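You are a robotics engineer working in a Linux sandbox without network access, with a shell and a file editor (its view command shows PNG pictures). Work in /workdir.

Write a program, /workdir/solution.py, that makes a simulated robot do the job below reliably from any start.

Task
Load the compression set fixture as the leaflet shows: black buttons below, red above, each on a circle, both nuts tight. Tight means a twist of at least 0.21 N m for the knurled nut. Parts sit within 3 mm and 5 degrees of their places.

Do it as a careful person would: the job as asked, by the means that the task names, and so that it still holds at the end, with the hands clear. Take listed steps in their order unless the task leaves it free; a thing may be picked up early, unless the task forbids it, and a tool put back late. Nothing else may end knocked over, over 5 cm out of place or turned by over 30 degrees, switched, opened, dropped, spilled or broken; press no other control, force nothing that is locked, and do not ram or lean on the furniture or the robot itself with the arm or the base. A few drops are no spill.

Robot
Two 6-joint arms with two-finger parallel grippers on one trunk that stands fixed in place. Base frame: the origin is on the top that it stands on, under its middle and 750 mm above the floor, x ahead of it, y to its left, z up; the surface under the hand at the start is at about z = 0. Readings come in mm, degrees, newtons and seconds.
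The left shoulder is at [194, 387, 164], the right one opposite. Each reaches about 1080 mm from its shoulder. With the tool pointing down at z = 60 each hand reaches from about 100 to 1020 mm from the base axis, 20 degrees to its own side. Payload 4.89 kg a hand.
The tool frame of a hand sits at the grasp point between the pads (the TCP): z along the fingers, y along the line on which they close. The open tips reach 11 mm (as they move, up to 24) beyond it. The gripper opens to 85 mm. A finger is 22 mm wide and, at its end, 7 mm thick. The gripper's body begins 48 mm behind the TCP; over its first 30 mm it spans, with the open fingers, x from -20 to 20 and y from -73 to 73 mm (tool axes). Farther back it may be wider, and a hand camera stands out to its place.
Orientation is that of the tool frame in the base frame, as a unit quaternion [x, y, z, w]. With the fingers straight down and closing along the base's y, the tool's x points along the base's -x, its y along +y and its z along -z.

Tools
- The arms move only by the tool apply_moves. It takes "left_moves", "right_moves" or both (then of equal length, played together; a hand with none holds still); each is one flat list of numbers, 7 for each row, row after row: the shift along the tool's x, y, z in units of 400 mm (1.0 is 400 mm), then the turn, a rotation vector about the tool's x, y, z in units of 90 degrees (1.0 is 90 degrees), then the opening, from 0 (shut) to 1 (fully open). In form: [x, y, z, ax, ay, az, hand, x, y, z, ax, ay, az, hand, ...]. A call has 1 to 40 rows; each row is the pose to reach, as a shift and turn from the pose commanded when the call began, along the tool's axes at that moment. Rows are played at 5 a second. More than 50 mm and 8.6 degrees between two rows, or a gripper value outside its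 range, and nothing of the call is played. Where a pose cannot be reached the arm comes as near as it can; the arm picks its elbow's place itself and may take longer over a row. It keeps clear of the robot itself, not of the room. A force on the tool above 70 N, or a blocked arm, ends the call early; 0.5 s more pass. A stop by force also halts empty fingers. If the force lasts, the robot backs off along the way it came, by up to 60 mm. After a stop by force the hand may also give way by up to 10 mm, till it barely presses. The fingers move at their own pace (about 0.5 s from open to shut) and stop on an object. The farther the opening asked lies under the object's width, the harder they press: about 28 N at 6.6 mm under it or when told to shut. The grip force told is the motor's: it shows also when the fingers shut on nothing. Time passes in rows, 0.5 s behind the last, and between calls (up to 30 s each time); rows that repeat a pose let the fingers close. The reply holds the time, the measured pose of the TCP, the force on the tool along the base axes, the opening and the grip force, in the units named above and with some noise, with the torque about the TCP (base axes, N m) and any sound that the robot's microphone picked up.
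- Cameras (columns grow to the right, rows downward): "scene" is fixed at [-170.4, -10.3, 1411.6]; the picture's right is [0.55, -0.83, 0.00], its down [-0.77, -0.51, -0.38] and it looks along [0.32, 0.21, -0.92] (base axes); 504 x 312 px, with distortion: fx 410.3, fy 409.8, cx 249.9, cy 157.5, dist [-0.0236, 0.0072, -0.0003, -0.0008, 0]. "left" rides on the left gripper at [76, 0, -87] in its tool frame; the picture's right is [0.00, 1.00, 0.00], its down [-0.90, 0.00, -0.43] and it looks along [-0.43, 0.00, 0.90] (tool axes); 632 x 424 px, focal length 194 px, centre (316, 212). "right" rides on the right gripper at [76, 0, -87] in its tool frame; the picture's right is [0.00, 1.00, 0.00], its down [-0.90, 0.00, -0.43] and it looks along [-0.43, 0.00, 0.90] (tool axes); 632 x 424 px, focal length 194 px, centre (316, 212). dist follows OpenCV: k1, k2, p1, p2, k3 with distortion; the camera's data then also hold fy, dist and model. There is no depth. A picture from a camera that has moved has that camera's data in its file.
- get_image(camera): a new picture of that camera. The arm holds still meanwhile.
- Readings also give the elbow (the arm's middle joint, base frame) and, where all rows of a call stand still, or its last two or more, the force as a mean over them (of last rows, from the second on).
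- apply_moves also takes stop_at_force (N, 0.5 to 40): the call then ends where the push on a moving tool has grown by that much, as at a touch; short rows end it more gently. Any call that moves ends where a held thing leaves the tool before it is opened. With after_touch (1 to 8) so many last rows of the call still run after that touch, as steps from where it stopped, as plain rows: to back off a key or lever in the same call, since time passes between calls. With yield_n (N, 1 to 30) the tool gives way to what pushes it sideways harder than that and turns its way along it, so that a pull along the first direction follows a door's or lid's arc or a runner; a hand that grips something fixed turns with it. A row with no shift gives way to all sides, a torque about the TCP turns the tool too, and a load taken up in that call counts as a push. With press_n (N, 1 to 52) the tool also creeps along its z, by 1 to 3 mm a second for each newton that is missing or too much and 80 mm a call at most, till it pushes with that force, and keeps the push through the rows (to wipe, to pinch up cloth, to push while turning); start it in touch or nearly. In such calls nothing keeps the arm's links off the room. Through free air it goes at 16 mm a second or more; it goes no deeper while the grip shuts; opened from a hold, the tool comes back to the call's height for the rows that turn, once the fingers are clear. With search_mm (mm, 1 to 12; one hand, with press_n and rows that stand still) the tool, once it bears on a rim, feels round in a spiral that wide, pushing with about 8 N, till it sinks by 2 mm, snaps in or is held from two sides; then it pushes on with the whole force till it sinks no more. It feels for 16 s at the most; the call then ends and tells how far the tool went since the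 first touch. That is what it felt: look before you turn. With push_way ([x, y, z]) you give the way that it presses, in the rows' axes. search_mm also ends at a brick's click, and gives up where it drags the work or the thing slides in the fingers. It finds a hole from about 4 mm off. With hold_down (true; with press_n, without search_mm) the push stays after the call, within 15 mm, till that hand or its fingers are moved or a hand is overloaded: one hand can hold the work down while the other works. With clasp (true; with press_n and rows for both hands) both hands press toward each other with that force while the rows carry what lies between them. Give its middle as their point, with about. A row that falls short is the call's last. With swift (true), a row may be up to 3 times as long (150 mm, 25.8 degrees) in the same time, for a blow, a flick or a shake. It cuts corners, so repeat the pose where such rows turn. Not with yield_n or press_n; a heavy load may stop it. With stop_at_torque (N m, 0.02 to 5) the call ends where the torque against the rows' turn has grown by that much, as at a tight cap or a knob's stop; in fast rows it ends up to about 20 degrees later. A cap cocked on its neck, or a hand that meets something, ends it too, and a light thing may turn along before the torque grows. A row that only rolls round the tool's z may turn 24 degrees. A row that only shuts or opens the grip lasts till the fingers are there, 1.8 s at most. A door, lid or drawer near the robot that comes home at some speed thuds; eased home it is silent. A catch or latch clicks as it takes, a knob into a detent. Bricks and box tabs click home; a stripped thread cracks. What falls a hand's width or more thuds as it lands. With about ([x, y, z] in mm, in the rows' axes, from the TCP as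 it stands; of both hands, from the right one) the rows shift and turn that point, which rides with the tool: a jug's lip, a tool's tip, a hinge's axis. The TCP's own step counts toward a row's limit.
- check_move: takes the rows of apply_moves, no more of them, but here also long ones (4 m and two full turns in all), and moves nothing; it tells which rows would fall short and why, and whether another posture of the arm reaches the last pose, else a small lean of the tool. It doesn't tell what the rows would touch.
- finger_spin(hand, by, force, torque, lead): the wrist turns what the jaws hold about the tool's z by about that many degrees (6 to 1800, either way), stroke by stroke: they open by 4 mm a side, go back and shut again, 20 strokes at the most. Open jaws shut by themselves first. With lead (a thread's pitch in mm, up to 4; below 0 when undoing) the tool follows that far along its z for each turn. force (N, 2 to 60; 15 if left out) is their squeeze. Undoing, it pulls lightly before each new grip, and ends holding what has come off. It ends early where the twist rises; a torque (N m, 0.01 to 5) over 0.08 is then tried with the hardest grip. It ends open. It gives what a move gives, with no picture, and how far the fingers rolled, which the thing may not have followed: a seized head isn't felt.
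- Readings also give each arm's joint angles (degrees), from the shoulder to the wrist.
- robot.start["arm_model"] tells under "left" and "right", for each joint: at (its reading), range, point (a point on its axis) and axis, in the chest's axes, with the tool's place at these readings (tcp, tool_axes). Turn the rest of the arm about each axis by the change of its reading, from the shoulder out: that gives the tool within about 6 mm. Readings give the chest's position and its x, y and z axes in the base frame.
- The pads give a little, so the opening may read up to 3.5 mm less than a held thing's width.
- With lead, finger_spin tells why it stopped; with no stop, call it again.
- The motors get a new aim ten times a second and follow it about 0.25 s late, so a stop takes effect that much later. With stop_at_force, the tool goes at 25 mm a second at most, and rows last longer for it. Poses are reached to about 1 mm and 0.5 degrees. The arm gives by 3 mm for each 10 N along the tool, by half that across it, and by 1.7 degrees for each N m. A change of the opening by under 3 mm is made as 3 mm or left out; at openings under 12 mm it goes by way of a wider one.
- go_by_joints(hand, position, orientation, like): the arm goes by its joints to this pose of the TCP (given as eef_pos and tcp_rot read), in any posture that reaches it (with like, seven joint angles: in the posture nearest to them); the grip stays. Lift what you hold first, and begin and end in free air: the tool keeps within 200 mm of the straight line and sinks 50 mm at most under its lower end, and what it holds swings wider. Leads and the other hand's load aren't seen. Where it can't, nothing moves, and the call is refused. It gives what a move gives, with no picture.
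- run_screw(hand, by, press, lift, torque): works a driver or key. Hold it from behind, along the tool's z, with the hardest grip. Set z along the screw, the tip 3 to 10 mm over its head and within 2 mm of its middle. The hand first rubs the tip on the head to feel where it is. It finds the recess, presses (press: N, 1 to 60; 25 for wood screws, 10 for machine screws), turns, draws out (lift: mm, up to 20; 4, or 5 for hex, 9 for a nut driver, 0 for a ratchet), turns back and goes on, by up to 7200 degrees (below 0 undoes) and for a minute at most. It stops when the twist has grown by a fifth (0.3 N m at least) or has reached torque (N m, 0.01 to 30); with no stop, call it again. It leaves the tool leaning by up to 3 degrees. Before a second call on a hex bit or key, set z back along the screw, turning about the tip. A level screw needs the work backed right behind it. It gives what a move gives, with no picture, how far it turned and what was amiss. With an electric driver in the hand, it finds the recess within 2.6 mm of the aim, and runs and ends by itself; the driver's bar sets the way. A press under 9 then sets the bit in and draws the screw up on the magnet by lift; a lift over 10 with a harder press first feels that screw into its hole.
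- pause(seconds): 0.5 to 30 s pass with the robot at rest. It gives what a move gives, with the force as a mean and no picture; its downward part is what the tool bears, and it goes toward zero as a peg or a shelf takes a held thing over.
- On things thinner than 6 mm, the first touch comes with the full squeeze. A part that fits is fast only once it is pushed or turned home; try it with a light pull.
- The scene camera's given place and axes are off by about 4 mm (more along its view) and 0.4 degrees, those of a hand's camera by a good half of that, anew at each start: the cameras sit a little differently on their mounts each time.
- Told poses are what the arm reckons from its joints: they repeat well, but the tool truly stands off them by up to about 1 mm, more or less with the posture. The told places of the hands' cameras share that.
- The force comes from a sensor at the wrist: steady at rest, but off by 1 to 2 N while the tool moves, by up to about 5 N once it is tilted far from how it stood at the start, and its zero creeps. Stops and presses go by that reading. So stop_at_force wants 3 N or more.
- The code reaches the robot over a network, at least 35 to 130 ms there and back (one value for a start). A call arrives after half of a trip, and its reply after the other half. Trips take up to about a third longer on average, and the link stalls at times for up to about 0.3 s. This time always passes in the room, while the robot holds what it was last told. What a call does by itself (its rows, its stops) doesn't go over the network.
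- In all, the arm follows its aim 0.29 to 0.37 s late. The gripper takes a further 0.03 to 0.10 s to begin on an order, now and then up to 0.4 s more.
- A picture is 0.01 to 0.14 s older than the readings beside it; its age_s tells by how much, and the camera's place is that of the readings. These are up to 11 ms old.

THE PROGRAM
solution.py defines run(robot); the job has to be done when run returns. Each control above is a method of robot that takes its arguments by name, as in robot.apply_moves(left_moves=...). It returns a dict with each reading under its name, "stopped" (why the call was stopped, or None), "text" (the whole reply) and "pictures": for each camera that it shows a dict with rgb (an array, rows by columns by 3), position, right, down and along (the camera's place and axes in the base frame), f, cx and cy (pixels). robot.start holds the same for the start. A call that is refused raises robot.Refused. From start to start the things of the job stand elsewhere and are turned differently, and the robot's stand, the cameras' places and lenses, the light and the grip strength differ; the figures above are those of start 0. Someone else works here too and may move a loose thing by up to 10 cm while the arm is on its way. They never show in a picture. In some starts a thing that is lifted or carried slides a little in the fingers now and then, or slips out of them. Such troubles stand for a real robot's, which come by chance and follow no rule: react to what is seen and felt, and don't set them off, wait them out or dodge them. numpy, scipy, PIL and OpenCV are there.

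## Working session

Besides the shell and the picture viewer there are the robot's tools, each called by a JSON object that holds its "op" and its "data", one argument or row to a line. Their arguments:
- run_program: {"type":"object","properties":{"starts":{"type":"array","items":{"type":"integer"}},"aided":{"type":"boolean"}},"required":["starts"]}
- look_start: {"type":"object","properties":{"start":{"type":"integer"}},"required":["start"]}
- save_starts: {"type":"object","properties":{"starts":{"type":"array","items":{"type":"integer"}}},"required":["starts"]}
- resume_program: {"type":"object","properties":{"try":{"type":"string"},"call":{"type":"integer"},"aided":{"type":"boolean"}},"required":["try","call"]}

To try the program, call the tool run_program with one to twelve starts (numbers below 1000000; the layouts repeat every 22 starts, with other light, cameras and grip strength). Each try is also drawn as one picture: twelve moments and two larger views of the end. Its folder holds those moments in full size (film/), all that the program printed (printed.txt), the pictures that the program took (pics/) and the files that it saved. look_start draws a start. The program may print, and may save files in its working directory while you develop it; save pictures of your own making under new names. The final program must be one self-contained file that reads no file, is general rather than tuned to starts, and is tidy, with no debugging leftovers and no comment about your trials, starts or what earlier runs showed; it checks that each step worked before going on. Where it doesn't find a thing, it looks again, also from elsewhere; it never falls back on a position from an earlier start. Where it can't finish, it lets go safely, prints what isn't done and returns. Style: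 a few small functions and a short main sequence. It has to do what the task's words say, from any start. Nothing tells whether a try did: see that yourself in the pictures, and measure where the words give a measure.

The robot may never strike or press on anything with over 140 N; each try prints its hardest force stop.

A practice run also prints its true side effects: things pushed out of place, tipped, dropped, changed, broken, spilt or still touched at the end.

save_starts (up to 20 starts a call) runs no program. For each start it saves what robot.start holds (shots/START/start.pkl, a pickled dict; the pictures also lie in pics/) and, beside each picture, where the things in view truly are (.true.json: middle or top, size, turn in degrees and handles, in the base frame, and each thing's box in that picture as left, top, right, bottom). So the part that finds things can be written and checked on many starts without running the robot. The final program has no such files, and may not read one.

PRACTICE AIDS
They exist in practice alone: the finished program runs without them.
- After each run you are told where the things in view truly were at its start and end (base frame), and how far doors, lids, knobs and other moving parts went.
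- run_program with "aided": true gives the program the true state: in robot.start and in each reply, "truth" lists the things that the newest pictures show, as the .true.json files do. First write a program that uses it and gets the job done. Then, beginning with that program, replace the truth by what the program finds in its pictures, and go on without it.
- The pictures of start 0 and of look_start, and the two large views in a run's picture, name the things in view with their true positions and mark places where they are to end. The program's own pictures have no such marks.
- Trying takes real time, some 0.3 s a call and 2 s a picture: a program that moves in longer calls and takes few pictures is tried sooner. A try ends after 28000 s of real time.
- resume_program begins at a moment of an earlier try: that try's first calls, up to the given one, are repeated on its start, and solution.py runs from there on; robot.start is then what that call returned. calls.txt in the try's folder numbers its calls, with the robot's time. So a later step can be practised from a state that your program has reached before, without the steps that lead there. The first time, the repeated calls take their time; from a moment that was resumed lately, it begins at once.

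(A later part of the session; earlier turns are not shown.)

```bash
cd /workdir; cat src/a_vision.py
```

```text
"""Loads the compression set fixture: rings, black buttons, platen, rings, red buttons, platen, nuts.

Lengths are in mm and angles in degrees, in the base frame unless a comment says otherwise.
"""
from collections import Counter
from contextlib import suppress
from dataclasses import dataclass
from itertools import chain, combinations, islice

import cv2
import numpy as np
from scipy import ndimage
from scipy.spatial.transform import Rotation

# ---------------------------------------------------------------- the kit

# Tubes and shells belong to the neighbouring kit; they are known so as not to pass for rings and nuts.
WIDTH = {"ring": 24.0, "black": 29.0, "red": 29.0, "nut": 32.0, "platen": 50.0, "base": 80.0,
         "stud": 10.0, "rest": 96.0, "tube": 19.0, "shell": 36.0}
HEIGHT = {"ring": 9.4, "black": 12.5, "red": 12.5, "nut": 18.0, "platen": 8.0, "base": 17.0,
          "stud": 68.0, "rest": 14.0, "tube": 24.0, "shell": 24.0}
LENGTH = {"platen": 188.0, "base": 200.0, "rest": 112.0}
KNURL = (6.0, 17.0)  # from where to where a nut has its full width
CIRCLES, CIRCLE_RADIUS = (-40.0, 0.0, 40.0), 16.15
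STUDS, PITCH = (-76.0, 76.0), 1.5
LEAFLET_WIDTH, LEAFLET_DEPTH, LEAFLET_HEIGHT, LEAFLET_SLOPE = 420.0, 193.0, 265.0, 63.0
UP = np.array([0.0, 0.0, 1.0])


@dataclass(eq=False)
class Thing:
    """A part, given by the middle of its underside; a leaflet, by the middle of its front edge."""
    kind: str
    foot: np.ndarray
    yaw: float = 0.0
    score: float = 1.0

    @property
    def top(self):
        return self.foot + HEIGHT[self.kind] * UP


def direction(yaw):
    a = np.radians(yaw)
    return np.stack([np.cos(a), np.sin(a), 0 * a], -1)


def bearing(v):
    return np.degrees(np.arctan2(v[..., 1], v[..., 0]))


def wrap(angle, period=360):
    return (angle + period / 2) % period - period / 2


def flat(v):
    return np.hypot(v[..., 0], v[..., 1])


def turn(rotvec):
    return Rotation.from_rotvec(rotvec, degrees=True).as_matrix()


# ---------------------------------------------------------------- pictures

class View:
    """A hand camera's picture; mount is the camera's correction (shift, turn) in its own axes.

    The camera's place is reckoned from the TCP, so that what it sees shares the arm's own error.
    """
    FINGER_ROW, FROM_TCP = 228, np.array([0.0, -31.2, -111.2])

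    def __init__(self, picture, tcp, opening, mount):
        self.picture, self.tcp, self.opening = picture, tcp, opening
        self.remount(mount)
        r, g, b = np.moveaxis(picture["rgb"].astype(np.float32) + 12, -1, 0)
        table = [np.median(c[:self.FINGER_ROW]) for c in (r, g, r / g, g / b)]
        self.grey = (r + g + b) / (3 * table[1])
        self.yellow = np.log(g / b / table[3])
        redness = np.log(r / g / table[2])
        dark = np.clip(1.6 * (0.85 - r / table[0]), 0, 1) * np.clip(2 - 5 * np.maximum(redness, self.yellow), 0, 1)
        brass = np.clip(2.2 * self.yellow, 0, 1) * np.clip(2.5 - 6 * redness, 0, 1)
        self.likeness = {"black": dark, "nut": dark, "shell": dark, "ring": brass, "tube": brass,
                         "red": np.clip(1.4 * redness, 0, 1)}

    def remount(self, mount):
        axes = np.column_stack([self.picture[k] for k in ("right", "down", "along")])
        self.eye = self.tcp + axes @ (self.FROM_TCP + mount[:3])
        self.axes = axes @ turn(mount[3:])

    def pixels(self, points):
        q = (points - self.eye) @ self.axes
        centre = np.array([self.picture["cx"], self.picture["cy"]]) - 0.5
        return q[..., :2] / np.maximum(q[..., 2:], 1) * self.picture["f"] + centre

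    def sample(self, image, points):
        uv = self.pixels(points)
        return ndimage.map_coordinates(image, [uv[..., 1], uv[..., 0]], order=1, mode="nearest")

    def shows(self, points):
        """Whether points lie in the part of the picture that the fingers leave free."""
        u, v = np.moveaxis(self.pixels(points), -1, 0)
        side = abs(u - self.picture["cx"])
        free = self.FINGER_ROW + 0.55 * np.maximum(side - 100, 0) + 90 * (side < 0.75 * self.opening - 8)
        return (side < self.picture["cx"] - 2) & (v > 1) & (v < free)

    def grid(self, z, step):
        """A level grid of points under the camera."""
        span = np.arange(-1.3, 1.3, step / (self.eye[2] - z)) * (self.eye[2] - z)
        x, y = np.meshgrid(self.eye[0] + span, self.eye[1] + span, indexing="ij")
        return np.stack([x, y, np.full_like(x, z)], -1)

    def pixel_size(self, point):
        return np.linalg.norm(point - self.eye) / self.picture["f"]


def peaks(score, size, least):
    found = np.argwhere((score == ndimage.maximum_filter(score, size)) & (score > least))
    return sorted(map(tuple, found), key=lambda at: -score[at])


def trace(view, image, points, normals, reach, line=False, axis=UP):
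    """Looks along the normals for a falling edge or a dark line.

    Gives each offset, its contrast, and how the offset changes with a shift of its point.
    """
    steps = np.linspace(-reach, reach, 41)
    pitch, pixel = steps[1] - steps[0], view.pixel_size(points.mean(0))
    profile = view.sample(image, points[:, None] + steps[:, None] * normals[:, None])
    sigma = 0.7 * pixel / pitch
    response = ndimage.gaussian_filter1d(profile - profile.mean(1, keepdims=True), sigma,
                                         order=2 if line else 1, mode="nearest")
    response *= sigma ** 2 / profile.mean(1, keepdims=True) if line else -sigma
    best = response[:, 1:-1].argmax(1) + 1
    low, mid, high = (response[np.arange(len(best)), best + k] for k in (-1, 0, 1))
    offset = steps[best] + pitch * np.clip(0.5 * (high - low) / np.maximum(2 * mid - low - high, 1e-9), -1, 1)
    slope = np.cross(np.cross(axis, normals), points - view.eye)
    return offset, mid, slope / np.sum(slope * normals, 1, keepdims=True)


def robust_solve(rows, values, spread, noise, prior=0.0):
    """Least squares that ignores outliers; the unknowns are expected within spread of prior."""
    x = np.zeros(rows.shape[1])
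    stiffness = (noise / np.asarray(spread, float)) ** 2
    for scale in (8, 4, 2, 1, 1, 1):
        weighted = rows.T / (1 + ((rows @ x - values) / (scale * noise)) ** 2) ** 2
        x = np.linalg.solve(weighted @ rows + np.diag(stiffness), weighted @ values + stiffness * prior)
    return x, np.abs(rows @ x - values)


def merge(things, distance):
    """Joins sightings of the same thing: the best one gives the place, and their scores add up."""
    joined = []
    for thing in sorted(things, key=lambda t: -t.score):
        twin = next((t for t in joined if t.kind == thing.kind and flat(t.foot - thing.foot) < distance), None)
        if twin:
            twin.score += thing.score
        else:
            joined.append(thing)
    return [t for t in joined if not any(o.score > t.score and flat(o.foot - t.foot) < distance for o in joined)]


# ---------------------------------------------------------------- round parts

def fit_round(view, kind, foot):
    """Fits the outline of an upright part near foot; gives None unless it looks like its kind."""
    normals = direction(np.arange(0, 360, 7.5))
    pixel = view.pixel_size(foot)
    radius = WIDTH[kind] / 2 - 0.4 * pixel  # the bright table bleeds over an edge
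    low, high = KNURL if kind == "nut" else (0, HEIGHT[kind])
    for reach in (8, 4, 1.5 + 1.5 * pixel):
        points = foot + radius * normals
        points[:, 2] += np.where(np.sum((points - view.eye) * normals, 1) > 0, high, low)
        offset, contrast, _ = trace(view, view.likeness[kind], points, normals, reach)
        seen = (contrast > 0.025) & view.shows(points)
        x, miss = robust_solve(np.c_[normals[:, :2], np.ones(len(normals))][seen], offset[seen], [9, 9, 0.3], 0.5)
        foot = foot + [x[0], x[1], 0]
    support = np.sum(miss < 0.4 + 0.4 * pixel) / len(normals)
    thing = Thing(kind, foot, score=(support - 0.5) / pixel / (1 + x[2] ** 2))
    thing.score *= face_match(view, thing)
    return thing if support > 0.68 and abs(x[2]) < 0.6 + 0.25 * pixel and thing.score > 0 else None


def face_match(view, thing):
    """From 0 to 1: all parts have a broad face, and buttons carry white lettering unless turned over."""
    def face(image, radii):
        return view.sample(image, thing.top + np.array(radii)[:, None, None] * direction(np.arange(0, 360, 15)))

    rim = np.array([0.7, 0.8]) * WIDTH[thing.kind] / 2
    lettering = np.percentile(face(view.grey, [2, 4, 6, 8]), 85) - np.median(face(view.grey, rim))
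    filled = np.percentile(face(view.likeness[thing.kind], rim), 30)
    if thing.kind == "black":
        return (filled > 0.3) * (1 if lettering > 0.3 else 0.4)
    if thing.kind == "nut":
        return filled > 0.3 and lettering < 0.3
    return filled > 0.15


def find_rounds(view, z=0.0):
    """All buttons, rings and nuts that the picture shows standing at height z."""
    step, found = 2.0, []
    grid = view.grid(z + 7, step)
    shown = view.shows(grid)
    for kind, image in view.likeness.items():
        plan, sigma = view.sample(image, grid), WIDTH[kind] / 3.5 / step
        blob = ndimage.gaussian_filter(plan, sigma) - ndimage.gaussian_filter(plan, 1.6 * sigma)
        for at in peaks(blob * shown, 7, 0.03 if kind == "ring" else 0.08)[:30]:
            found.append(fit_round(view, kind, grid[at] - 7 * UP))
    return merge([t for t in found if t], 12)


# ---------------------------------------------------------------- base and platens

def trace_circles(view, middle, axes, reach):
    """Measures the three printed circles against a plate's pose: points, offsets, slopes."""
    normals = np.tile(direction(np.arange(0, 360, 6)), (3, 1)) @ axes.T
    points = middle + np.repeat(CIRCLES, 60)[:, None] * axes[:, 0] + CIRCLE_RADIUS * normals
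    offset, contrast, slope = trace(view, view.grey, points, normals, reach, line=True, axis=axes[:, 2])
    seen = contrast > 0.008
    return points[seen], offset[seen], slope[seen]


def rigid_rows(points, slope, pivot):
    return np.c_[slope, np.radians(np.cross(points - pivot, slope))]


def fit_circles(view, middle, axes, lift=0.01, lean=0.001, reaches=(3.5, 2.5, 2.5)):
    """Refines a plate's pose; lift and lean are how freely it may rise and tilt. Also gives the share seen."""
    for reach in reaches:
        points, offset, slope = trace_circles(view, middle, axes, reach)
        x, miss = robust_solve(rigid_rows(points, slope, middle), offset, [5, 5, lift, lean, lean, 5], 0.3)
        middle, axes = middle + x[:3], turn(x[3:]) @ axes
    return middle, axes, np.sum(miss < 0.45 * view.pixel_size(middle)) / 180


def side_contrast(view, middle, axes, kind):
    """How clearly a plate's two long edges show where they would be for that kind."""
    along = middle + np.linspace(-90, 90, 37)[:, None] * axes[:, 0]
    total = 0
    for side in (-axes[:, 1], axes[:, 1]):
        inner, outer = (along + (WIDTH[kind] / 2 + d) * side for d in (-2, 2))
        total += np.median(sum(abs(view.sample(i, inner) - view.sample(i, outer)) for i in (view.grey, view.yellow)))
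    return total


def find_plates(view, z=20.0):
    """The bare base and platens with their tops near height z, by their rows of three circles."""
    grid = view.grid(z, 1.0)
    plan = np.log(view.sample(view.grey, grid))
    lines = np.clip(cv2.morphologyEx(cv2.GaussianBlur(plan, (0, 0), 0.7), cv2.MORPH_BLACKHAT, np.ones((6, 6))), 0, 0.1)
    gap = np.abs(np.hypot(*np.mgrid[-22:23, -22:23]) - CIRCLE_RADIUS)
    on, off = gap < 1.2, (gap > 3) & (gap < 5.5)
    score = cv2.filter2D(lines, -1, on / on.sum() - off / off.sum()) * view.shows(grid)
    centres = np.array([grid[at] for at in peaks(score, 21, 0.02)[:30]]).reshape(-1, 3)
    found = []
    for i, j in np.argwhere(np.triu(np.abs(flat(centres[:, None] - centres) - 2 * CIRCLES[2]) < 5)):
        middle, axes = (centres[i] + centres[j]) / 2, turn(bearing(centres[j] - centres[i]) * UP)
        middle, axes, support = fit_circles(view, middle, axes, lift=5, lean=2)
        if support > 0.7:
            kind = max(("base", "platen"), key=lambda k: side_contrast(view, middle, axes, k))
            found.append(Thing(kind, middle - HEIGHT[kind] * UP, bearing(axes[:, 0]), support / view.pixel_size(middle)))
    return merge(found, 25)


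def adjust_camera(views, plate):
    """Solves for the camera's mount and a plate's place together, from pictures at several yaws."""
    mount, middle, yaw = np.zeros(6), plate.top, plate.yaw
    for reach in (7, 5, 3, 2.5, 2.5):
        rows, offsets = [], []
        for view in views:
            view.remount(mount)
            points, offset, slope = trace_circles(view, middle, turn(yaw * UP), reach)
            camera = -rigid_rows(points, slope, view.eye) @ np.kron(np.eye(2), view.axes)
            rows.append(np.c_[camera, rigid_rows(points, slope, middle)[:, [0, 1, 5]]])
            offsets.append(offset)
        x, miss = robust_solve(np.vstack(rows), np.hstack(offsets), [0.7] * 3 + [0.1] * 3 + [9] * 3, 0.3,
                               np.r_[-mount, 0, 0, 0])
        mount, middle, yaw = mount + x[:6], middle + [x[6], x[7], 0], yaw + x[8]
    found = Thing(plate.kind, middle - HEIGHT[plate.kind] * UP, yaw)
    return (mount, found) if np.sum(miss < 0.45) > 90 * len(views) else None


# ---------------------------------------------------------------- the table

TABLE_STEP = 3.0
TABLE = np.stack(np.meshgrid(np.arange(0, 660, TABLE_STEP), np.arange(-600, 900, TABLE_STEP), [0.0],
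                             indexing="ij"), -1)[:, :, 0]


def find_leaflets(views):
    """The standing leaflets, by the long straight edge where the yellowish table meets white card."""
    votes, count = 0, 0
    for view in views:
        near, far = TABLE - [7, 0, 0], TABLE + [4, 0, 0]
        paler = view.sample(view.yellow, near) - view.sample(view.yellow, far)
        plain = (view.sample(view.grey, far) > 0.5) & (view.sample(view.yellow, near) < 0.2)
        shown = view.shows(far) & view.shows(near)
        votes, count = votes + shown * (np.clip(paler / 0.06, -1, 1) * plain - 0.4), count + shown
    edge = (votes / np.maximum(count, 1)).astype(np.float32)
    yaws = np.arange(-20, 20.1, 1.0)
    offsets = np.moveaxis(np.mgrid[-30:31, -75:76, 0:1], 0, -1)[:, :, 0] * TABLE_STEP
    scores = []
    for yaw in yaws:
        line = np.exp(-(offsets @ direction(yaw) / 4) ** 2) * (abs(offsets @ direction(yaw + 90)) < LEAFLET_WIDTH / 2)
        scores.append(cv2.filter2D(edge, -1, line / line.sum(), borderType=cv2.BORDER_CONSTANT))
    best, which = np.max(scores, 0), np.argmax(scores, 0)
    found = merge([Thing("leaflet", TABLE[at], yaws[which[at]], best[at]) for at in peaks(best, 31, 0.17)], 300)
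    return [align_sides(views, leaflet) for leaflet in found]


def align_sides(views, leaflet):
    """Shifts a leaflet along its front edge to where its two sloping sides show."""
    across, slope = direction(leaflet.yaw + 90), np.radians(LEAFLET_SLOPE)
    rising = np.cos(slope) * direction(leaflet.yaw) + np.sin(slope) * UP
    shifts, total = np.arange(-60, 60.0), 0
    for side in (-across, across):
        edge = leaflet.foot + LEAFLET_WIDTH / 2 * side + np.arange(5, 280, 8)[:, None] * rising
        edges = edge + shifts[:, None, None] * across
        for view in views:
            step = abs(view.sample(view.grey, edges + 2 * side) - view.sample(view.grey, edges - 2 * side))
            tint = view.sample(view.yellow, edges + 3 * side) - view.sample(view.yellow, edges - 3 * side)
            total += np.sum((np.minimum(step, 0.08) + np.clip(tint, -0.1, 0.1)) * view.shows(edge), 1)
    return Thing("leaflet", leaflet.foot + shifts[np.argmax(total)] * across, leaflet.yaw, leaflet.score)


def find_clutter(views, parts):
    """For each cell of the table, the distance to the nearest thing on it that is not one of parts."""
    least = np.full(TABLE.shape[:2], 2.0)
    for view in views:
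        odd = view.sample(np.max(list(view.likeness.values()), 0), TABLE + 6 * UP)
        least = np.where(view.shows(TABLE + 6 * UP) & (flat(TABLE - view.eye) < view.eye[2]), np.minimum(least, odd), least)
    taken = (least > 0.5) & (least < 2)
    for part in parts:
        taken &= flat(TABLE - part.foot) > WIDTH[part.kind] / 2 + 9
    return ndimage.distance_transform_edt(~ndimage.binary_opening(taken, np.ones((2, 2)))) * TABLE_STEP
```

```bash
cd /workdir; cat src/b_motion.py src/c_arm.py
```

```text
# ---------------------------------------------------------------- the arms' geometry

# A pose is the TCP's x, y, z and the tool's yaw, pitch and roll away from pointing straight down.
DOWN = np.diag([-1.0, 1.0, -1.0])
ARM_FOOT = {"left": np.array([60.0, 420.0, 0.0]), "right": np.array([60.0, -420.0, 0.0])}
INWARD = {"left": -1, "right": 1}
SHOULDER, UPPER_ARM, FOREARM, ARM_OFFSET, WRIST_LINK, WRIST_TO_TCP = 164, 425, 392, 134, 100, 242
LEAST_WRIST_RADIUS, LEAST_SPAN, LONGEST_SPAN = 211, 160, 811
FULLY_OPEN, JAW_PLAY, SQUEEZE, PAD_HALF_WIDTH = 85.0, 11.0, 8.0, 11.0


def tool_axes(poses):
    return Rotation.from_euler("ZYX", poses[..., 3:], degrees=True).as_matrix() @ DOWN


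def shifted(pose, shift):
    return np.r_[pose[:3] + shift, pose[3:]]


def backed_off(pose, distance):
    return shifted(pose, -distance * tool_axes(pose)[:, 2])


def fingertip(opening):
    """How far the fingers reach beyond the TCP; they swing on links 57 mm long."""
    return np.sqrt(57.15 ** 2 - (opening / 2 - 5.9) ** 2) - 32.95


def posture(hand, poses):
    """For rows of poses: spheres along the arm, its heading, its wrist's roll and its slack in reach."""
    axes = tool_axes(poses)
    wrist = poses[:, :3] - WRIST_TO_TCP * axes[:, :, 2]
    out = wrist - ARM_FOOT[hand]
    heading = bearing(out) - INWARD[hand] * np.degrees(np.arcsin(np.minimum(ARM_OFFSET / flat(out), 1)))
    ahead, left = direction(heading), direction(heading + 90)
    link = np.cross(axes[:, :, 2], left)
    link /= np.linalg.norm(link, axis=1, keepdims=True)
    roll = np.degrees(np.arctan2(np.sum(link * axes[:, :, 1], 1), -np.sum(link * axes[:, :, 0], 1)))
    aside, root = INWARD[hand] * ARM_OFFSET * left, ARM_FOOT[hand] + SHOULDER * UP
    knuckle = wrist - WRIST_LINK * link - aside
    span = np.linalg.norm(knuckle - root, axis=1)
    rise = np.arctan2(knuckle[:, 2] - SHOULDER, np.sum((knuckle - root) * ahead, 1)) + np.arccos(
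        np.clip((UPPER_ARM ** 2 + span ** 2 - FOREARM ** 2) / (2 * UPPER_ARM * span), -1, 1))
    elbow = root + UPPER_ARM * (np.cos(rise)[:, None] * ahead + np.sin(rise)[:, None] * UP)
    links = [(root + aside, elbow + aside, 62, 7), (elbow, knuckle, 50, 8), (knuckle + aside, wrist, 55, 3)]
    spheres = np.concatenate([np.insert(np.linspace(a, b, n, axis=1), 3, r, 2) for a, b, r, n in links], 1)
    return spheres, heading, -roll, np.min([flat(out) - LEAST_WRIST_RADIUS, span - LEAST_SPAN, LONGEST_SPAN - span], 0)


def unwound(hand, pose):
    """The same pose with the yaw that the wrist's limited roll gives it."""
    _, heading, roll, _ = posture(hand, pose[None])
    return np.r_[pose[:3], heading + roll + wrap(pose[3] - heading - roll), pose[4:]]


def pose_of(hand, position, axes):
    return unwound(hand, np.r_[position, Rotation.from_matrix(axes @ DOWN).as_euler("ZYX", degrees=True)])


def hand_spheres(opening):
    """The gripper and its camera as rows of x, y, z and radius, in the tool frame."""
    tip, half = fingertip(opening), opening / 2
    finger = [(x, half + 4, tip - z, 4) for x in (-7, 0, 7) for z in (4, 12, 20, 28)]
    finger += [(0, half + 14, tip - 42, 15), (0, half / 2 + 30, -48, 18), (0, half / 5 + 45, -66, 21), (0, 15, -70, 22)]
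    body = [(0, 0, -100, 42), (0, 0, -140, 45), (0, 0, -190, 45), (45, 0, -120, 28), (80, 0, -95, 32)]
    return np.vstack([finger, np.array(finger) * [1, -1, 1, 1], body])


def carried(poses, spheres):
    """Spheres of the tool frame at each of the poses."""
    centres = poses[:, None, :3] + spheres[:, :3] @ np.swapaxes(tool_axes(poses), 1, 2)
    return np.concatenate([centres, np.broadcast_to(spheres[:, 3:], centres.shape[:2] + (1,))], 2)


def straight(start, goal, step=42.0):
    change = goal - start
    count = np.ceil(max(np.linalg.norm(change[:3]) / step, np.linalg.norm(change[3:]) / 7, 1))
    return np.linspace(start, goal, int(count) + 1)[1:]


def screwing(pose, axis, angle, step=8.4):
    """A path from the pose on that turns clockwise about an upright axis and follows a nut down its stud."""
    return np.array([np.r_[axis + turn(-by * UP) @ (pose[:3] - axis) - PITCH * by / 360 * UP, pose[3] - by, pose[4:]]
                     for by in np.linspace(0, angle, int(np.ceil(abs(angle) / step)) + 1)])


def with_margin(stops):
    """The same poses a few mm aside, on each side in turn."""
    return [np.array([shifted(stop, 5 * direction(side)) for stop in stops]) for side in range(0, 360, 90)]


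def arc(hand, start, goal):
    """A path that bends round the arm's own foot."""
    def polar(pose):
        return np.r_[bearing(pose[:3] - ARM_FOOT[hand]), flat(pose[:3] - ARM_FOOT[hand]), pose[2:]]

    a, b = polar(start), polar(goal)
    length = np.linalg.norm((b - a)[:3] * [np.radians(max(a[1], b[1])), 1, 1])
    steps = np.linspace(a, b, int(np.ceil(max(length / 42, np.linalg.norm((b - a)[3:]) / 7, 1))) + 1)[1:]
    return np.c_[(ARM_FOOT[hand] + steps[:, 1:2] * direction(steps[:, 0]))[:, :2], steps[:, 2:]]


# ---------------------------------------------------------------- obstacles

def outside(*gaps):
    """Distance to a body, from the gaps to its faces."""
    return np.linalg.norm(np.maximum(gaps, 0), axis=0) + np.minimum(np.max(gaps, 0), 0)


def distance_to(thing, points):
    along, across, up = np.moveaxis((points - thing.foot) @ turn(thing.yaw * UP), -1, 0)
    if thing.kind == "leaflet":
        sin, cos = np.sin(np.radians(LEAFLET_SLOPE)), np.cos(np.radians(LEAFLET_SLOPE))
        slope = np.max([up * cos - along * sin, along - LEAFLET_DEPTH, up - LEAFLET_HEIGHT], 0)
        return outside(slope, abs(across) - LEAFLET_WIDTH / 2) - 8
    if thing.kind in LENGTH:
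        return outside(abs(along) - LENGTH[thing.kind] / 2, abs(across) - WIDTH[thing.kind] / 2, up - HEIGHT[thing.kind])
    return outside(np.hypot(along, across) - WIDTH[thing.kind] / 2, up - HEIGHT[thing.kind])


def distance_to_trunk(points):
    """Distance to the space that the robot keeps clear round its arms' feet and the camera pole."""
    x, y, z = np.moveaxis(points, -1, 0)
    feet = np.hypot(x - 60, abs(y) - 420)
    return np.min([outside(feet - 103, z - 100), outside(feet - 88, z - 235),
                   outside(x - 66, -60 - x, abs(y) - 26, z - 78), np.hypot(x + 0.2 * z + 5, y) - 25], 0)


# ---------------------------------------------------------------- moving an arm

class Trouble(Exception):
    """A step that did not work."""


class Arm:
    """One arm with its latest readings, its camera and what it holds."""

    def __init__(self, robot, hand):
        self.robot, self.hand = robot, hand
        self.opening, self.mount, self.parked = FULLY_OPEN, np.zeros(6), False
        self.held = self.held_foot = self.held_axes = None
        self.read(robot.start)

    def read(self, reply):
        self.axes = Rotation.from_quat(reply[f"{self.hand}_tcp_rot"]).as_matrix()
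        self.pose = pose_of(self.hand, reply[f"{self.hand}_eef_pos"], self.axes)
        self.gap, self.twist = reply[f"{self.hand}_opening"], reply[f"{self.hand}_ft_torque"][2]
        return reply

    def rows(self, path, openings=None):
        turns = Rotation.from_matrix(self.axes.T @ tool_axes(path)).as_rotvec(degrees=True)
        for before, this in zip(turns, turns[1:]):
            if np.linalg.norm(this - before) > 180:
                this -= 360 * this / np.linalg.norm(this)
        shifts = (path[:, :3] - self.pose[:3]) @ self.axes
        rows = np.c_[shifts / 400, turns / 90, np.broadcast_to(openings or self.opening, len(path)) / FULLY_OPEN]
        return {f"{self.hand}_moves": rows.ravel().tolist()}

    def play(self, path, rest=2, **options):
        """Follows the path and rests at its end; tells whether it was stopped on the way."""
        path = np.vstack([path] + [path[-1]] * rest)
        for piece in np.array_split(path, -(-len(path) // 24)):
            stopped = self.read(self.robot.apply_moves(**self.rows(piece), **options))["stopped"]
            if self.held and not -5 < self.gap - WIDTH[self.held.kind] < 2:
                kind, self.held = self.held.kind, None
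                raise Trouble(f"a {kind} did not stay in the hand")
            if stopped:
                return True
        return False

    def go(self, goal, step=42.0, **options):
        return self.play(straight(self.pose, goal, step), **options)

    def can_follow(self, path, onward=()):
        """Asks the robot whether it reaches every pose without meeting itself."""
        some = path[np.unique(np.linspace(0, len(path) - 1, 28).round().astype(int))]
        try:
            return "fall short" not in self.robot.check_move(**self.rows(np.vstack([some, *onward])))["text"]
        except self.robot.Refused:
            return False

    def look(self):
        picture = self.robot.get_image(camera=self.hand)["pictures"][self.hand]
        return View(picture, self.pose[:3], self.gap, self.mount)

    def set_jaws(self, opening):
        self.opening = opening
        self.play(self.pose[None], rest=3)

    def grip(self, part):
        """Shuts the jaws on the part and notes where in the hand it lies; the jaws centre it."""
        self.held = part
        self.set_jaws(WIDTH[part.kind] - SQUEEZE)
        self.held_foot = (part.foot - self.pose[:3]) @ self.axes * [1, 0, 1]
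        self.held_axes = self.axes.T @ turn(part.yaw * UP)

    def foot_of_held(self):
        return self.pose[:3] + self.axes @ self.held_foot

    def release(self):
        self.held = None
        self.set_jaws(min(self.gap + JAW_PLAY, FULLY_OPEN))

    def stroke(self, path, twist):
        """Grips a nut, takes it along the path, lets go and comes back; tells whether the twist stopped that."""
        openings = [self.opening] + [WIDTH["nut"] - SQUEEZE] * len(path) + [self.opening] * (len(path) + 1)
        rows = self.rows(np.vstack([path[0], path, path[::-1], path[0]]), openings)
        return bool(self.read(self.robot.apply_moves(**rows, stop_at_torque=twist))["stopped"])

    def spheres(self):
        if self.held is None:
            return hand_spheres(self.opening)
        length, width = (size.get(self.held.kind, WIDTH[self.held.kind]) for size in (LENGTH, WIDTH))
        body = np.stack(np.meshgrid(np.linspace(4 - length / 2, length / 2 - 4, int(length // 12)),
                                    [4 - width / 2, 0, width / 2 - 4], [4]), -1).reshape(-1, 3)
        return np.vstack([hand_spheres(self.gap), np.insert(self.held_foot + body @ self.held_axes.T, 3, 4, 1)])
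```

```bash
cd /workdir; sed -n 1,330p src/d_job.py
```

```text
# ---------------------------------------------------------------- the workplace

# The leaflet's order: each part's kind, its place along the base and the height of its underside.
STACK = ([("ring", at, 17.0) for at in STUDS] + [("black", at, 17.0) for at in CIRCLES] + [("platen", 0.0, 29.5)]
         + [("ring", at, 37.5) for at in STUDS] + [("red", at, 37.5) for at in CIRCLES] + [("platen", 0.0, 50.0)]
         + [("nut", at, 66.0) for at in STUDS])
PARK = {"left": (-351, 669, 430, 165, 0, 0), "right": (437, -286, 400, 0, 0, 0)}
LOOKOUTS = {"left": [(390, 450, 220, 0), (380, 620, 220, 0), (170, 660, 220, 60)],
            "right": [(530, 80, 330, 0), (350, 20, 220, 0), (190, 60, 220, 0), (200, 240, 220, 0), (370, 290, 220, 0)]}
LOOKOUT_CHANGES = [(0, 0, 0, 0), (30, 50, -50, 50), (30, -50, -50, -50)]
LOOK_DISTANCE = 80.0


class Workplace:
    """The two arms and all that is known to stand on the table."""

    def __init__(self, robot):
        self.arms = [Arm(robot, hand) for hand in ARM_FOOT]
        self.parts, self.loaded, self.base = [], [], None
        self.tries = Counter()  # how often each arm and lean was tried for the step in hand
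        self.furniture = [Thing("leaflet", np.array([440.0, y, 0])) for y in (-400, 0, 400, 800)]
        self.clutter = np.full(TABLE.shape[:2], 99.0)

    def other(self, arm):
        return self.arms[arm is self.arms[0]]

    def working_arm(self):
        return min(self.arms, key=lambda arm: arm.parked)

    def seat(self, step):
        kind, along, height = step
        return Thing(kind, self.base.foot + along * direction(self.base.yaw) + height * UP, self.base.yaw)

    def fixture(self):
        steps = [("base", 0, 0)] + [("stud", at, 0) for at in STUDS] + self.loaded
        return [self.seat(step) for step in steps] if self.base else []

    def deck(self):
        """The fixture's uppermost plate."""
        return [thing for thing in self.fixture() if thing.kind in LENGTH][-1]

    def obstacles(self):
        return self.parts + self.furniture + self.fixture()

    def loose(self, kind):
        return [part for part in self.parts if part.kind == kind]

    def missing(self):
        return [step for step in STACK if step not in self.loaded]

    def lacks(self, kind):
        return len(self.loose(kind)) < sum(step[0] == kind for step in self.missing())

    def distance(self, points, things):
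        cells = np.moveaxis(points[..., :2] - TABLE[0, 0, :2], -1, 0) / TABLE_STEP
        clutter = outside(ndimage.map_coordinates(self.clutter, cells, order=1, cval=99) - 2, points[..., 2] - 28)
        return np.min([clutter] + [distance_to(thing, points) for thing in things], 0)

    def room(self, arm, poses, spheres, things):
        """For each pose, the least gap between arm and things, the hand's gap to the robot, and the slack in reach."""
        links, _, roll, slack = posture(arm.hand, poses)
        hand = carried(poses, spheres)
        both = np.concatenate([links, hand], 1)
        gap = np.min(self.distance(both[..., :3], things) - both[..., 3], 1)
        trunk = np.min(distance_to_trunk(hand[..., :3]) - hand[..., 3], 1)
        upper_arm = np.linalg.norm(hand[:, :, None, :3] - links[:, None, :7, :3], axis=3).min(2) - hand[..., 3] - 98
        return gap, np.minimum(trunk, upper_arm.min(1)), np.where(abs(roll) < 168, slack, -1)


def routes(place, arm, goal):
    """Free ways to the goal pose, best first."""
    start, things, found = arm.pose, place.obstacles(), []
    hub = ARM_FOOT[arm.hand] + {"left": [270, 10, 0], "right": [240, 540, 0]}[arm.hand]
    for height in (125, 220, 340):
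        first, last = (np.r_[pose[:2], max(height, pose[2]), pose[3:]] for pose in (start, goal))
        turned_first, turned_last = np.r_[first[:3], goal[3:]], np.r_[last[:3], start[3:]]
        via = np.r_[hub[:2], height]
        for middle in ([], [turned_first], [turned_last], [np.r_[via, start[3:]], np.r_[via, goal[3:]]]):
            stops = [start, first, *middle, last, goal]
            legs = [arc(arm.hand, a, b) for a, b in zip(stops, stops[1:]) if np.abs(a - b).max() > 3]
            path = np.vstack(legs + [goal])
            gap, trunk, slack = place.room(arm, np.vstack([path, (path[1:] + path[:-1]) / 2]), arm.spheres(), things)
            wound = np.abs([unwound(arm.hand, pose) - pose for pose in path[::3]]).max() > 90
            if min(gap.min(), trunk.min(), slack.min()) > 0 and not wound:
                found.append((len(path) + 30 * np.exp(-gap.min() / 8) + 30 * np.exp(-trunk.min() / 15), path))
    return [path for _, path in sorted(found, key=lambda route: route[0])]


def travel(place, arm, goal, onward=()):
    """Takes the arm to the goal, provided that it can also go onward from there."""
    for path in routes(place, arm, goal)[:3]:
        if arm.can_follow(path, onward):
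            arm.parked = False
            if arm.play(path) or np.linalg.norm(arm.pose[:3] - goal[:3]) > 8:
                raise Trouble("the arm was stopped on its way")
            return True
    return False


def park(place, arm):
    if not (arm.parked or travel(place, arm, np.array(PARK[arm.hand], float))):
        raise Trouble(f"the {arm.hand} arm cannot get out of the way")
    arm.parked = True


# ---------------------------------------------------------------- finding things

def views_from(place, arm, lookouts):
    """Pictures from those of the lookouts (x, y, z and yaw) that the arm reaches."""
    park(place, place.other(arm))
    for lookout in lookouts:
        if travel(place, arm, unwound(arm.hand, np.r_[lookout, 0, 0])):
            yield arm.look()


def views_of_table(place, change):
    for arm in sorted(place.arms, key=lambda arm: arm.parked):
        arm.opening = FULLY_OPEN
        yield from views_from(place, arm, np.add(LOOKOUTS[arm.hand], change))


def views_of(place, arm, spot):
    """Pictures of a spot: from where the hand is, then from other sides."""
    yield arm.look()
    yaws = arm.pose[3] + np.array([90, -90, 0, 180, 45, -45])
    yield from views_from(place, arm, np.c_[spot * [1, 1, 0] + 45 * direction(yaws) + 120 * UP, yaws])


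def survey(place):
    """Finds the base, the parts and whatever else stands on the table."""
    views = []
    for change in LOOKOUT_CHANGES:
        views += views_of_table(place, change)
        plates = merge([plate for view in views for plate in find_plates(view)], 25)
        bases = [Thing("base", plate.foot * [1, 1, 0], plate.yaw) for plate in plates if plate.kind == "base"]
        place.parts = [Thing("platen", np.r_[plate.foot[:2], HEIGHT["rest"]], plate.yaw)
                       for plate in plates if plate.kind == "platen"]
        if bases and not place.lacks("platen"):
            break
    if not bases:
        raise Trouble("the fixture's base was not found")
    place.base = bases[0]
    place.furniture = find_leaflets(views) + [Thing("rest", part.foot * [1, 1, 0], part.yaw) for part in place.parts]
    place.parts += [part for part in merge([p for view in views for p in find_rounds(view)], 16) if is_loose(place, part)]
    place.clutter = find_clutter(views, place.parts)


def calibrate(place, arm):
    """Finds the camera's true mount by looking at the base, or else at a platen, from all round."""
    for plate in [place.base] + place.loose("platen"):
        heading = posture(arm.hand, np.r_[plate.top, 0, 0, 0][None])[1][0]
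        turns = ((0, 200), (-135, 125), (-45, 125), (45, 125), (135, 125), (135, 200))
        views = list(views_from(place, arm, [np.r_[plate.foot[:2], z, heading + roll] for roll, z in turns]))
        result = len(views) > 2 and adjust_camera(views, plate)
        if result:
            arm.mount = result[0]
            place.base = result[1] if plate is place.base else place.base
            return


def is_loose(place, part):
    """Whether a round part could stand as it was seen, on the table or on a plate, and is not yet loaded."""
    others = [thing for thing in place.obstacles() if thing.kind in LENGTH or thing.kind == "leaflet"] + place.fixture()
    borne = part.foot[2] == 0 or any(distance_to(thing, part.foot - UP) < 0 for thing in others)
    return borne and all(distance_to(thing, part.foot + 9 * UP) > 8 for thing in others)


def notice(place, view):
    """Brings the loose parts up to date with a picture; gives those that it shows."""
    levels = {0.0} | {round(plate.top[2], 1) for plate in [place.deck()] + place.loose("platen") if view.shows(plate.top)}
    seen = [part for z in levels for part in find_rounds(view, z) if is_loose(place, part)]
    seen += [plate for plate in find_plates(view, 15.0) if plate.kind == "platen" and flat(plate.foot - place.base.foot) > 40]
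    seen = merge([part for part in seen if flat(part.foot - view.eye) < view.eye[2]], 16)
    place.parts = seen + [old for old in place.parts if all(flat(old.foot - new.foot) > 16 for new in seen)]
    return seen


def search(place, kind):
    """Looks round the hand, then over the whole table, till no part of the kind is lacking."""
    arm = place.working_arm()
    nearby = views_of(place, arm, arm.pose[:3])
    for view in chain(nearby, *(views_of_table(place, change) for change in LOOKOUT_CHANGES)):
        notice(place, view)
        if not place.lacks(kind):
            return


def see_fixture(place, view):
    """Takes the base's place from the circles or the two rings on its uppermost plate, if the picture shows them."""
    z = place.deck().top[2]
    fits = [fit_circles(view, np.r_[plate.foot[:2], z], turn(plate.yaw * UP))
            for plate in find_plates(view, z) if abs(plate.top[2] - z) < 2.5]
    rings = [part.foot for part in find_rounds(view, z) if part.kind == "ring"]
    marks = [(middle, axes[:, 0]) for middle, axes, _ in fits]
    marks += [((a + b) / 2, a - b) for a, b in combinations(rings, 2) if abs(flat(a - b) - 2 * STUDS[1]) < 2.5]
    for middle, along in marks[:1]:
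        place.base = Thing("base", middle * [1, 1, 0], place.base.yaw + wrap(bearing(along) - place.base.yaw, 180))
    return bool(marks)


def see_held_platen(arm):
    """Finds how a platen lies in the hand; it may have slid down or tipped."""
    if arm.held.kind != "platen":
        return
    view, axes = arm.look(), arm.axes @ arm.held_axes
    top = arm.foot_of_held() + HEIGHT["platen"] * axes[:, 2]
    fits = [fit_circles(view, top - slide * UP, axes, 5, 5, (7, 5, 3, 2.5, 2.5)) for slide in (0, 4, 8, 12)]
    top, axes, support = max(fits, key=lambda fit: fit[2])
    if support > 0.55:
        arm.held_foot, arm.held_axes = (top - HEIGHT["platen"] * axes[:, 2] - arm.pose[:3]) @ arm.axes, arm.axes.T @ axes


# ---------------------------------------------------------------- picking

UPRIGHT = (0, 0)
LEANS = [UPRIGHT] + [(sign * pitch, 0) for pitch in (12, 24, 36, 48) for sign in (-1, 1)]
LONGEST_STROKE, SHORTEST_STROKE = 150, 45


def lean_of(pose):
    return tuple(12 * np.round(pose[4:] / 12))


def grasp_pose(part, yaw, lean, tips=1.5):
    """The pose at which the shut fingers hold the part where it stands, their tips so far above its underside."""
    pose = np.r_[part.foot, yaw, lean]
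    axes, pitch = tool_axes(pose), np.radians(lean[0])
    end = tips + PAD_HALF_WIDTH * abs(np.sin(pitch))
    towards_corner = np.clip(15 * pitch, -8, 8) * np.cos(pitch) * direction(yaw)
    return shifted(pose, end * UP - towards_corner - fingertip(WIDTH[part.kind] - 2) * axes[:, 2])


def stances(place, arm, part, lean):
    """Costs and poses at which the arm could hold the part where it stands, best first."""
    yaws = part.yaw + np.arange(0, 360, 180 if part.kind == "platen" else 15)
    poses = np.array([unwound(arm.hand, grasp_pose(part, yaw, lean)) for yaw in yaws])
    above = [np.array([backed_off(pose, back) for pose in poses]) for back in (0, 15, 35, 55, LOOK_DISTANCE)]
    things = [t for t in place.obstacles() if t.kind == "leaflet"
              or t.top[2] > part.foot[2] + 3 and (t.kind != part.kind or flat(t.foot - part.foot) > 8)]
    gap, trunk, slack = np.min([place.room(arm, p, hand_spheres(WIDTH[part.kind] + JAW_PLAY), things) for p in above], 0)
    cost = (abs(lean[0] / 12) ** 1.5 * 1.5 + 8 * np.exp(-gap / 4) + 6 * np.exp(-trunk / 12) + 3 * np.exp(-slack / 10)
            + (posture(arm.hand, poses)[2] / 130) ** 2 + abs(poses[:, 3] - arm.pose[3]) / 400
            + 3 * arm.parked + place.tries[arm, lean] ** 2)
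    free = np.flatnonzero((gap > 1) & (trunk > 0) & (slack > 0))
    return [(cost[i], poses[i]) for i in free[np.argsort(cost[free])]]


def room_to_turn(ways, pose):
    """How far the hand can turn clockwise from the pose and stay among the free stances."""
    ahead = pose[3] - np.array([free[3] for _, free in ways])
    return next((by for by in range(0, LONGEST_STROKE, 15) if not any(abs(ahead - by - 15) < 8)), LONGEST_STROKE)


def seat_stances(place, arm, seat, lean):
    """The stances at a seat; at a nut's, the hand needs room to turn."""
    ways = stances(place, arm, seat, lean)
    if seat.kind == "nut":
        ways = [(cost + 600 / room, pose) for cost, pose in ways if (room := room_to_turn(ways, pose)) >= SHORTEST_STROKE]
    return sorted(ways, key=lambda way: way[0])


def hover(place, arm, poses, rise=0.0):
    """Takes the arm to a look's distance before the first of the poses that it reaches from rise above; gives it."""
    park(place, place.other(arm))
    for pose in poses[:30]:
        start = backed_off(pose, LOOK_DISTANCE)
        onward = with_margin([start, shifted(pose, rise * UP), shifted(pose, -3 * UP)])
        if np.abs(start - arm.pose).max() < 5 or travel(place, arm, start, onward):
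            return pose
    return None


def choose_grip(place, step):
    """Brings a hand before a part for the step; grips that cannot also reach the seat come last."""
    plans = []
    for arm in place.arms:
        onward = {lean: seat_stances(place, arm, place.seat(step), lean) for lean in LEANS}
        for part in place.loose(step[0]):
            on_fixture = distance_to(place.deck(), part.foot) < 1
            for lean in LEANS:
                extra = (onward[lean][0][0] if onward[lean] else 40) - 50 * on_fixture
                ways = stances(place, arm, part, lean)
                plans += [(ways[0][0] + extra, arm, part, ways, bool(onward[lean]))] if ways else []
    for _, arm, part, ways, direct in sorted(plans, key=lambda plan: plan[0]):
        arm.opening = WIDTH[part.kind] + JAW_PLAY
        pose = hover(place, arm, [pose for _, pose in ways[:8]])
        if pose is not None:
            return arm, part, pose, direct
    raise Trouble(f"no {step[0]} was found within reach")


def look_closely(place, arm, part):
    """The part as the hand's camera now shows it."""
    place.parts.remove(part)
    for view in views_of(place, arm, part.foot):
        for seen in notice(place, view):
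            if seen.kind == part.kind and flat(seen.foot - part.foot) < 8:
                return seen
        if not place.lacks(part.kind):
            break
    raise Trouble(f"a {part.kind} is not where it was")


def reach_down(arm, pose):
    arm.go(backed_off(pose, 26))
    if arm.go(pose, step=5, stop_at_force=8):
        raise Trouble("something is in the fingers' way")


def fetch(place, step):
    """Picks up a part for the step; gives the arm that holds it and the hand's lean."""
    if place.lacks(step[0]):
        search(place, step[0])
    arm, part, pose, direct = choose_grip(place, step)
    lean = lean_of(pose)
    place.tries[arm, lean] += 1
    part = look_closely(place, arm, part)
    yaw = pose[3] + wrap(part.yaw - pose[3], 180) if part.kind == "platen" else pose[3]
    pose = grasp_pose(part, yaw, lean, tips=-5 if part.kind == "platen" and part.foot[2] > 11 and direct else 1.5)
    if hover(place, arm, [pose]) is None:
        raise Trouble(f"a {part.kind} cannot be reached")
    place.parts.remove(part)
    reach_down(arm, pose)
    arm.grip(part)
    arm.go(backed_off(pose, LOOK_DISTANCE))
    return arm, lean
```

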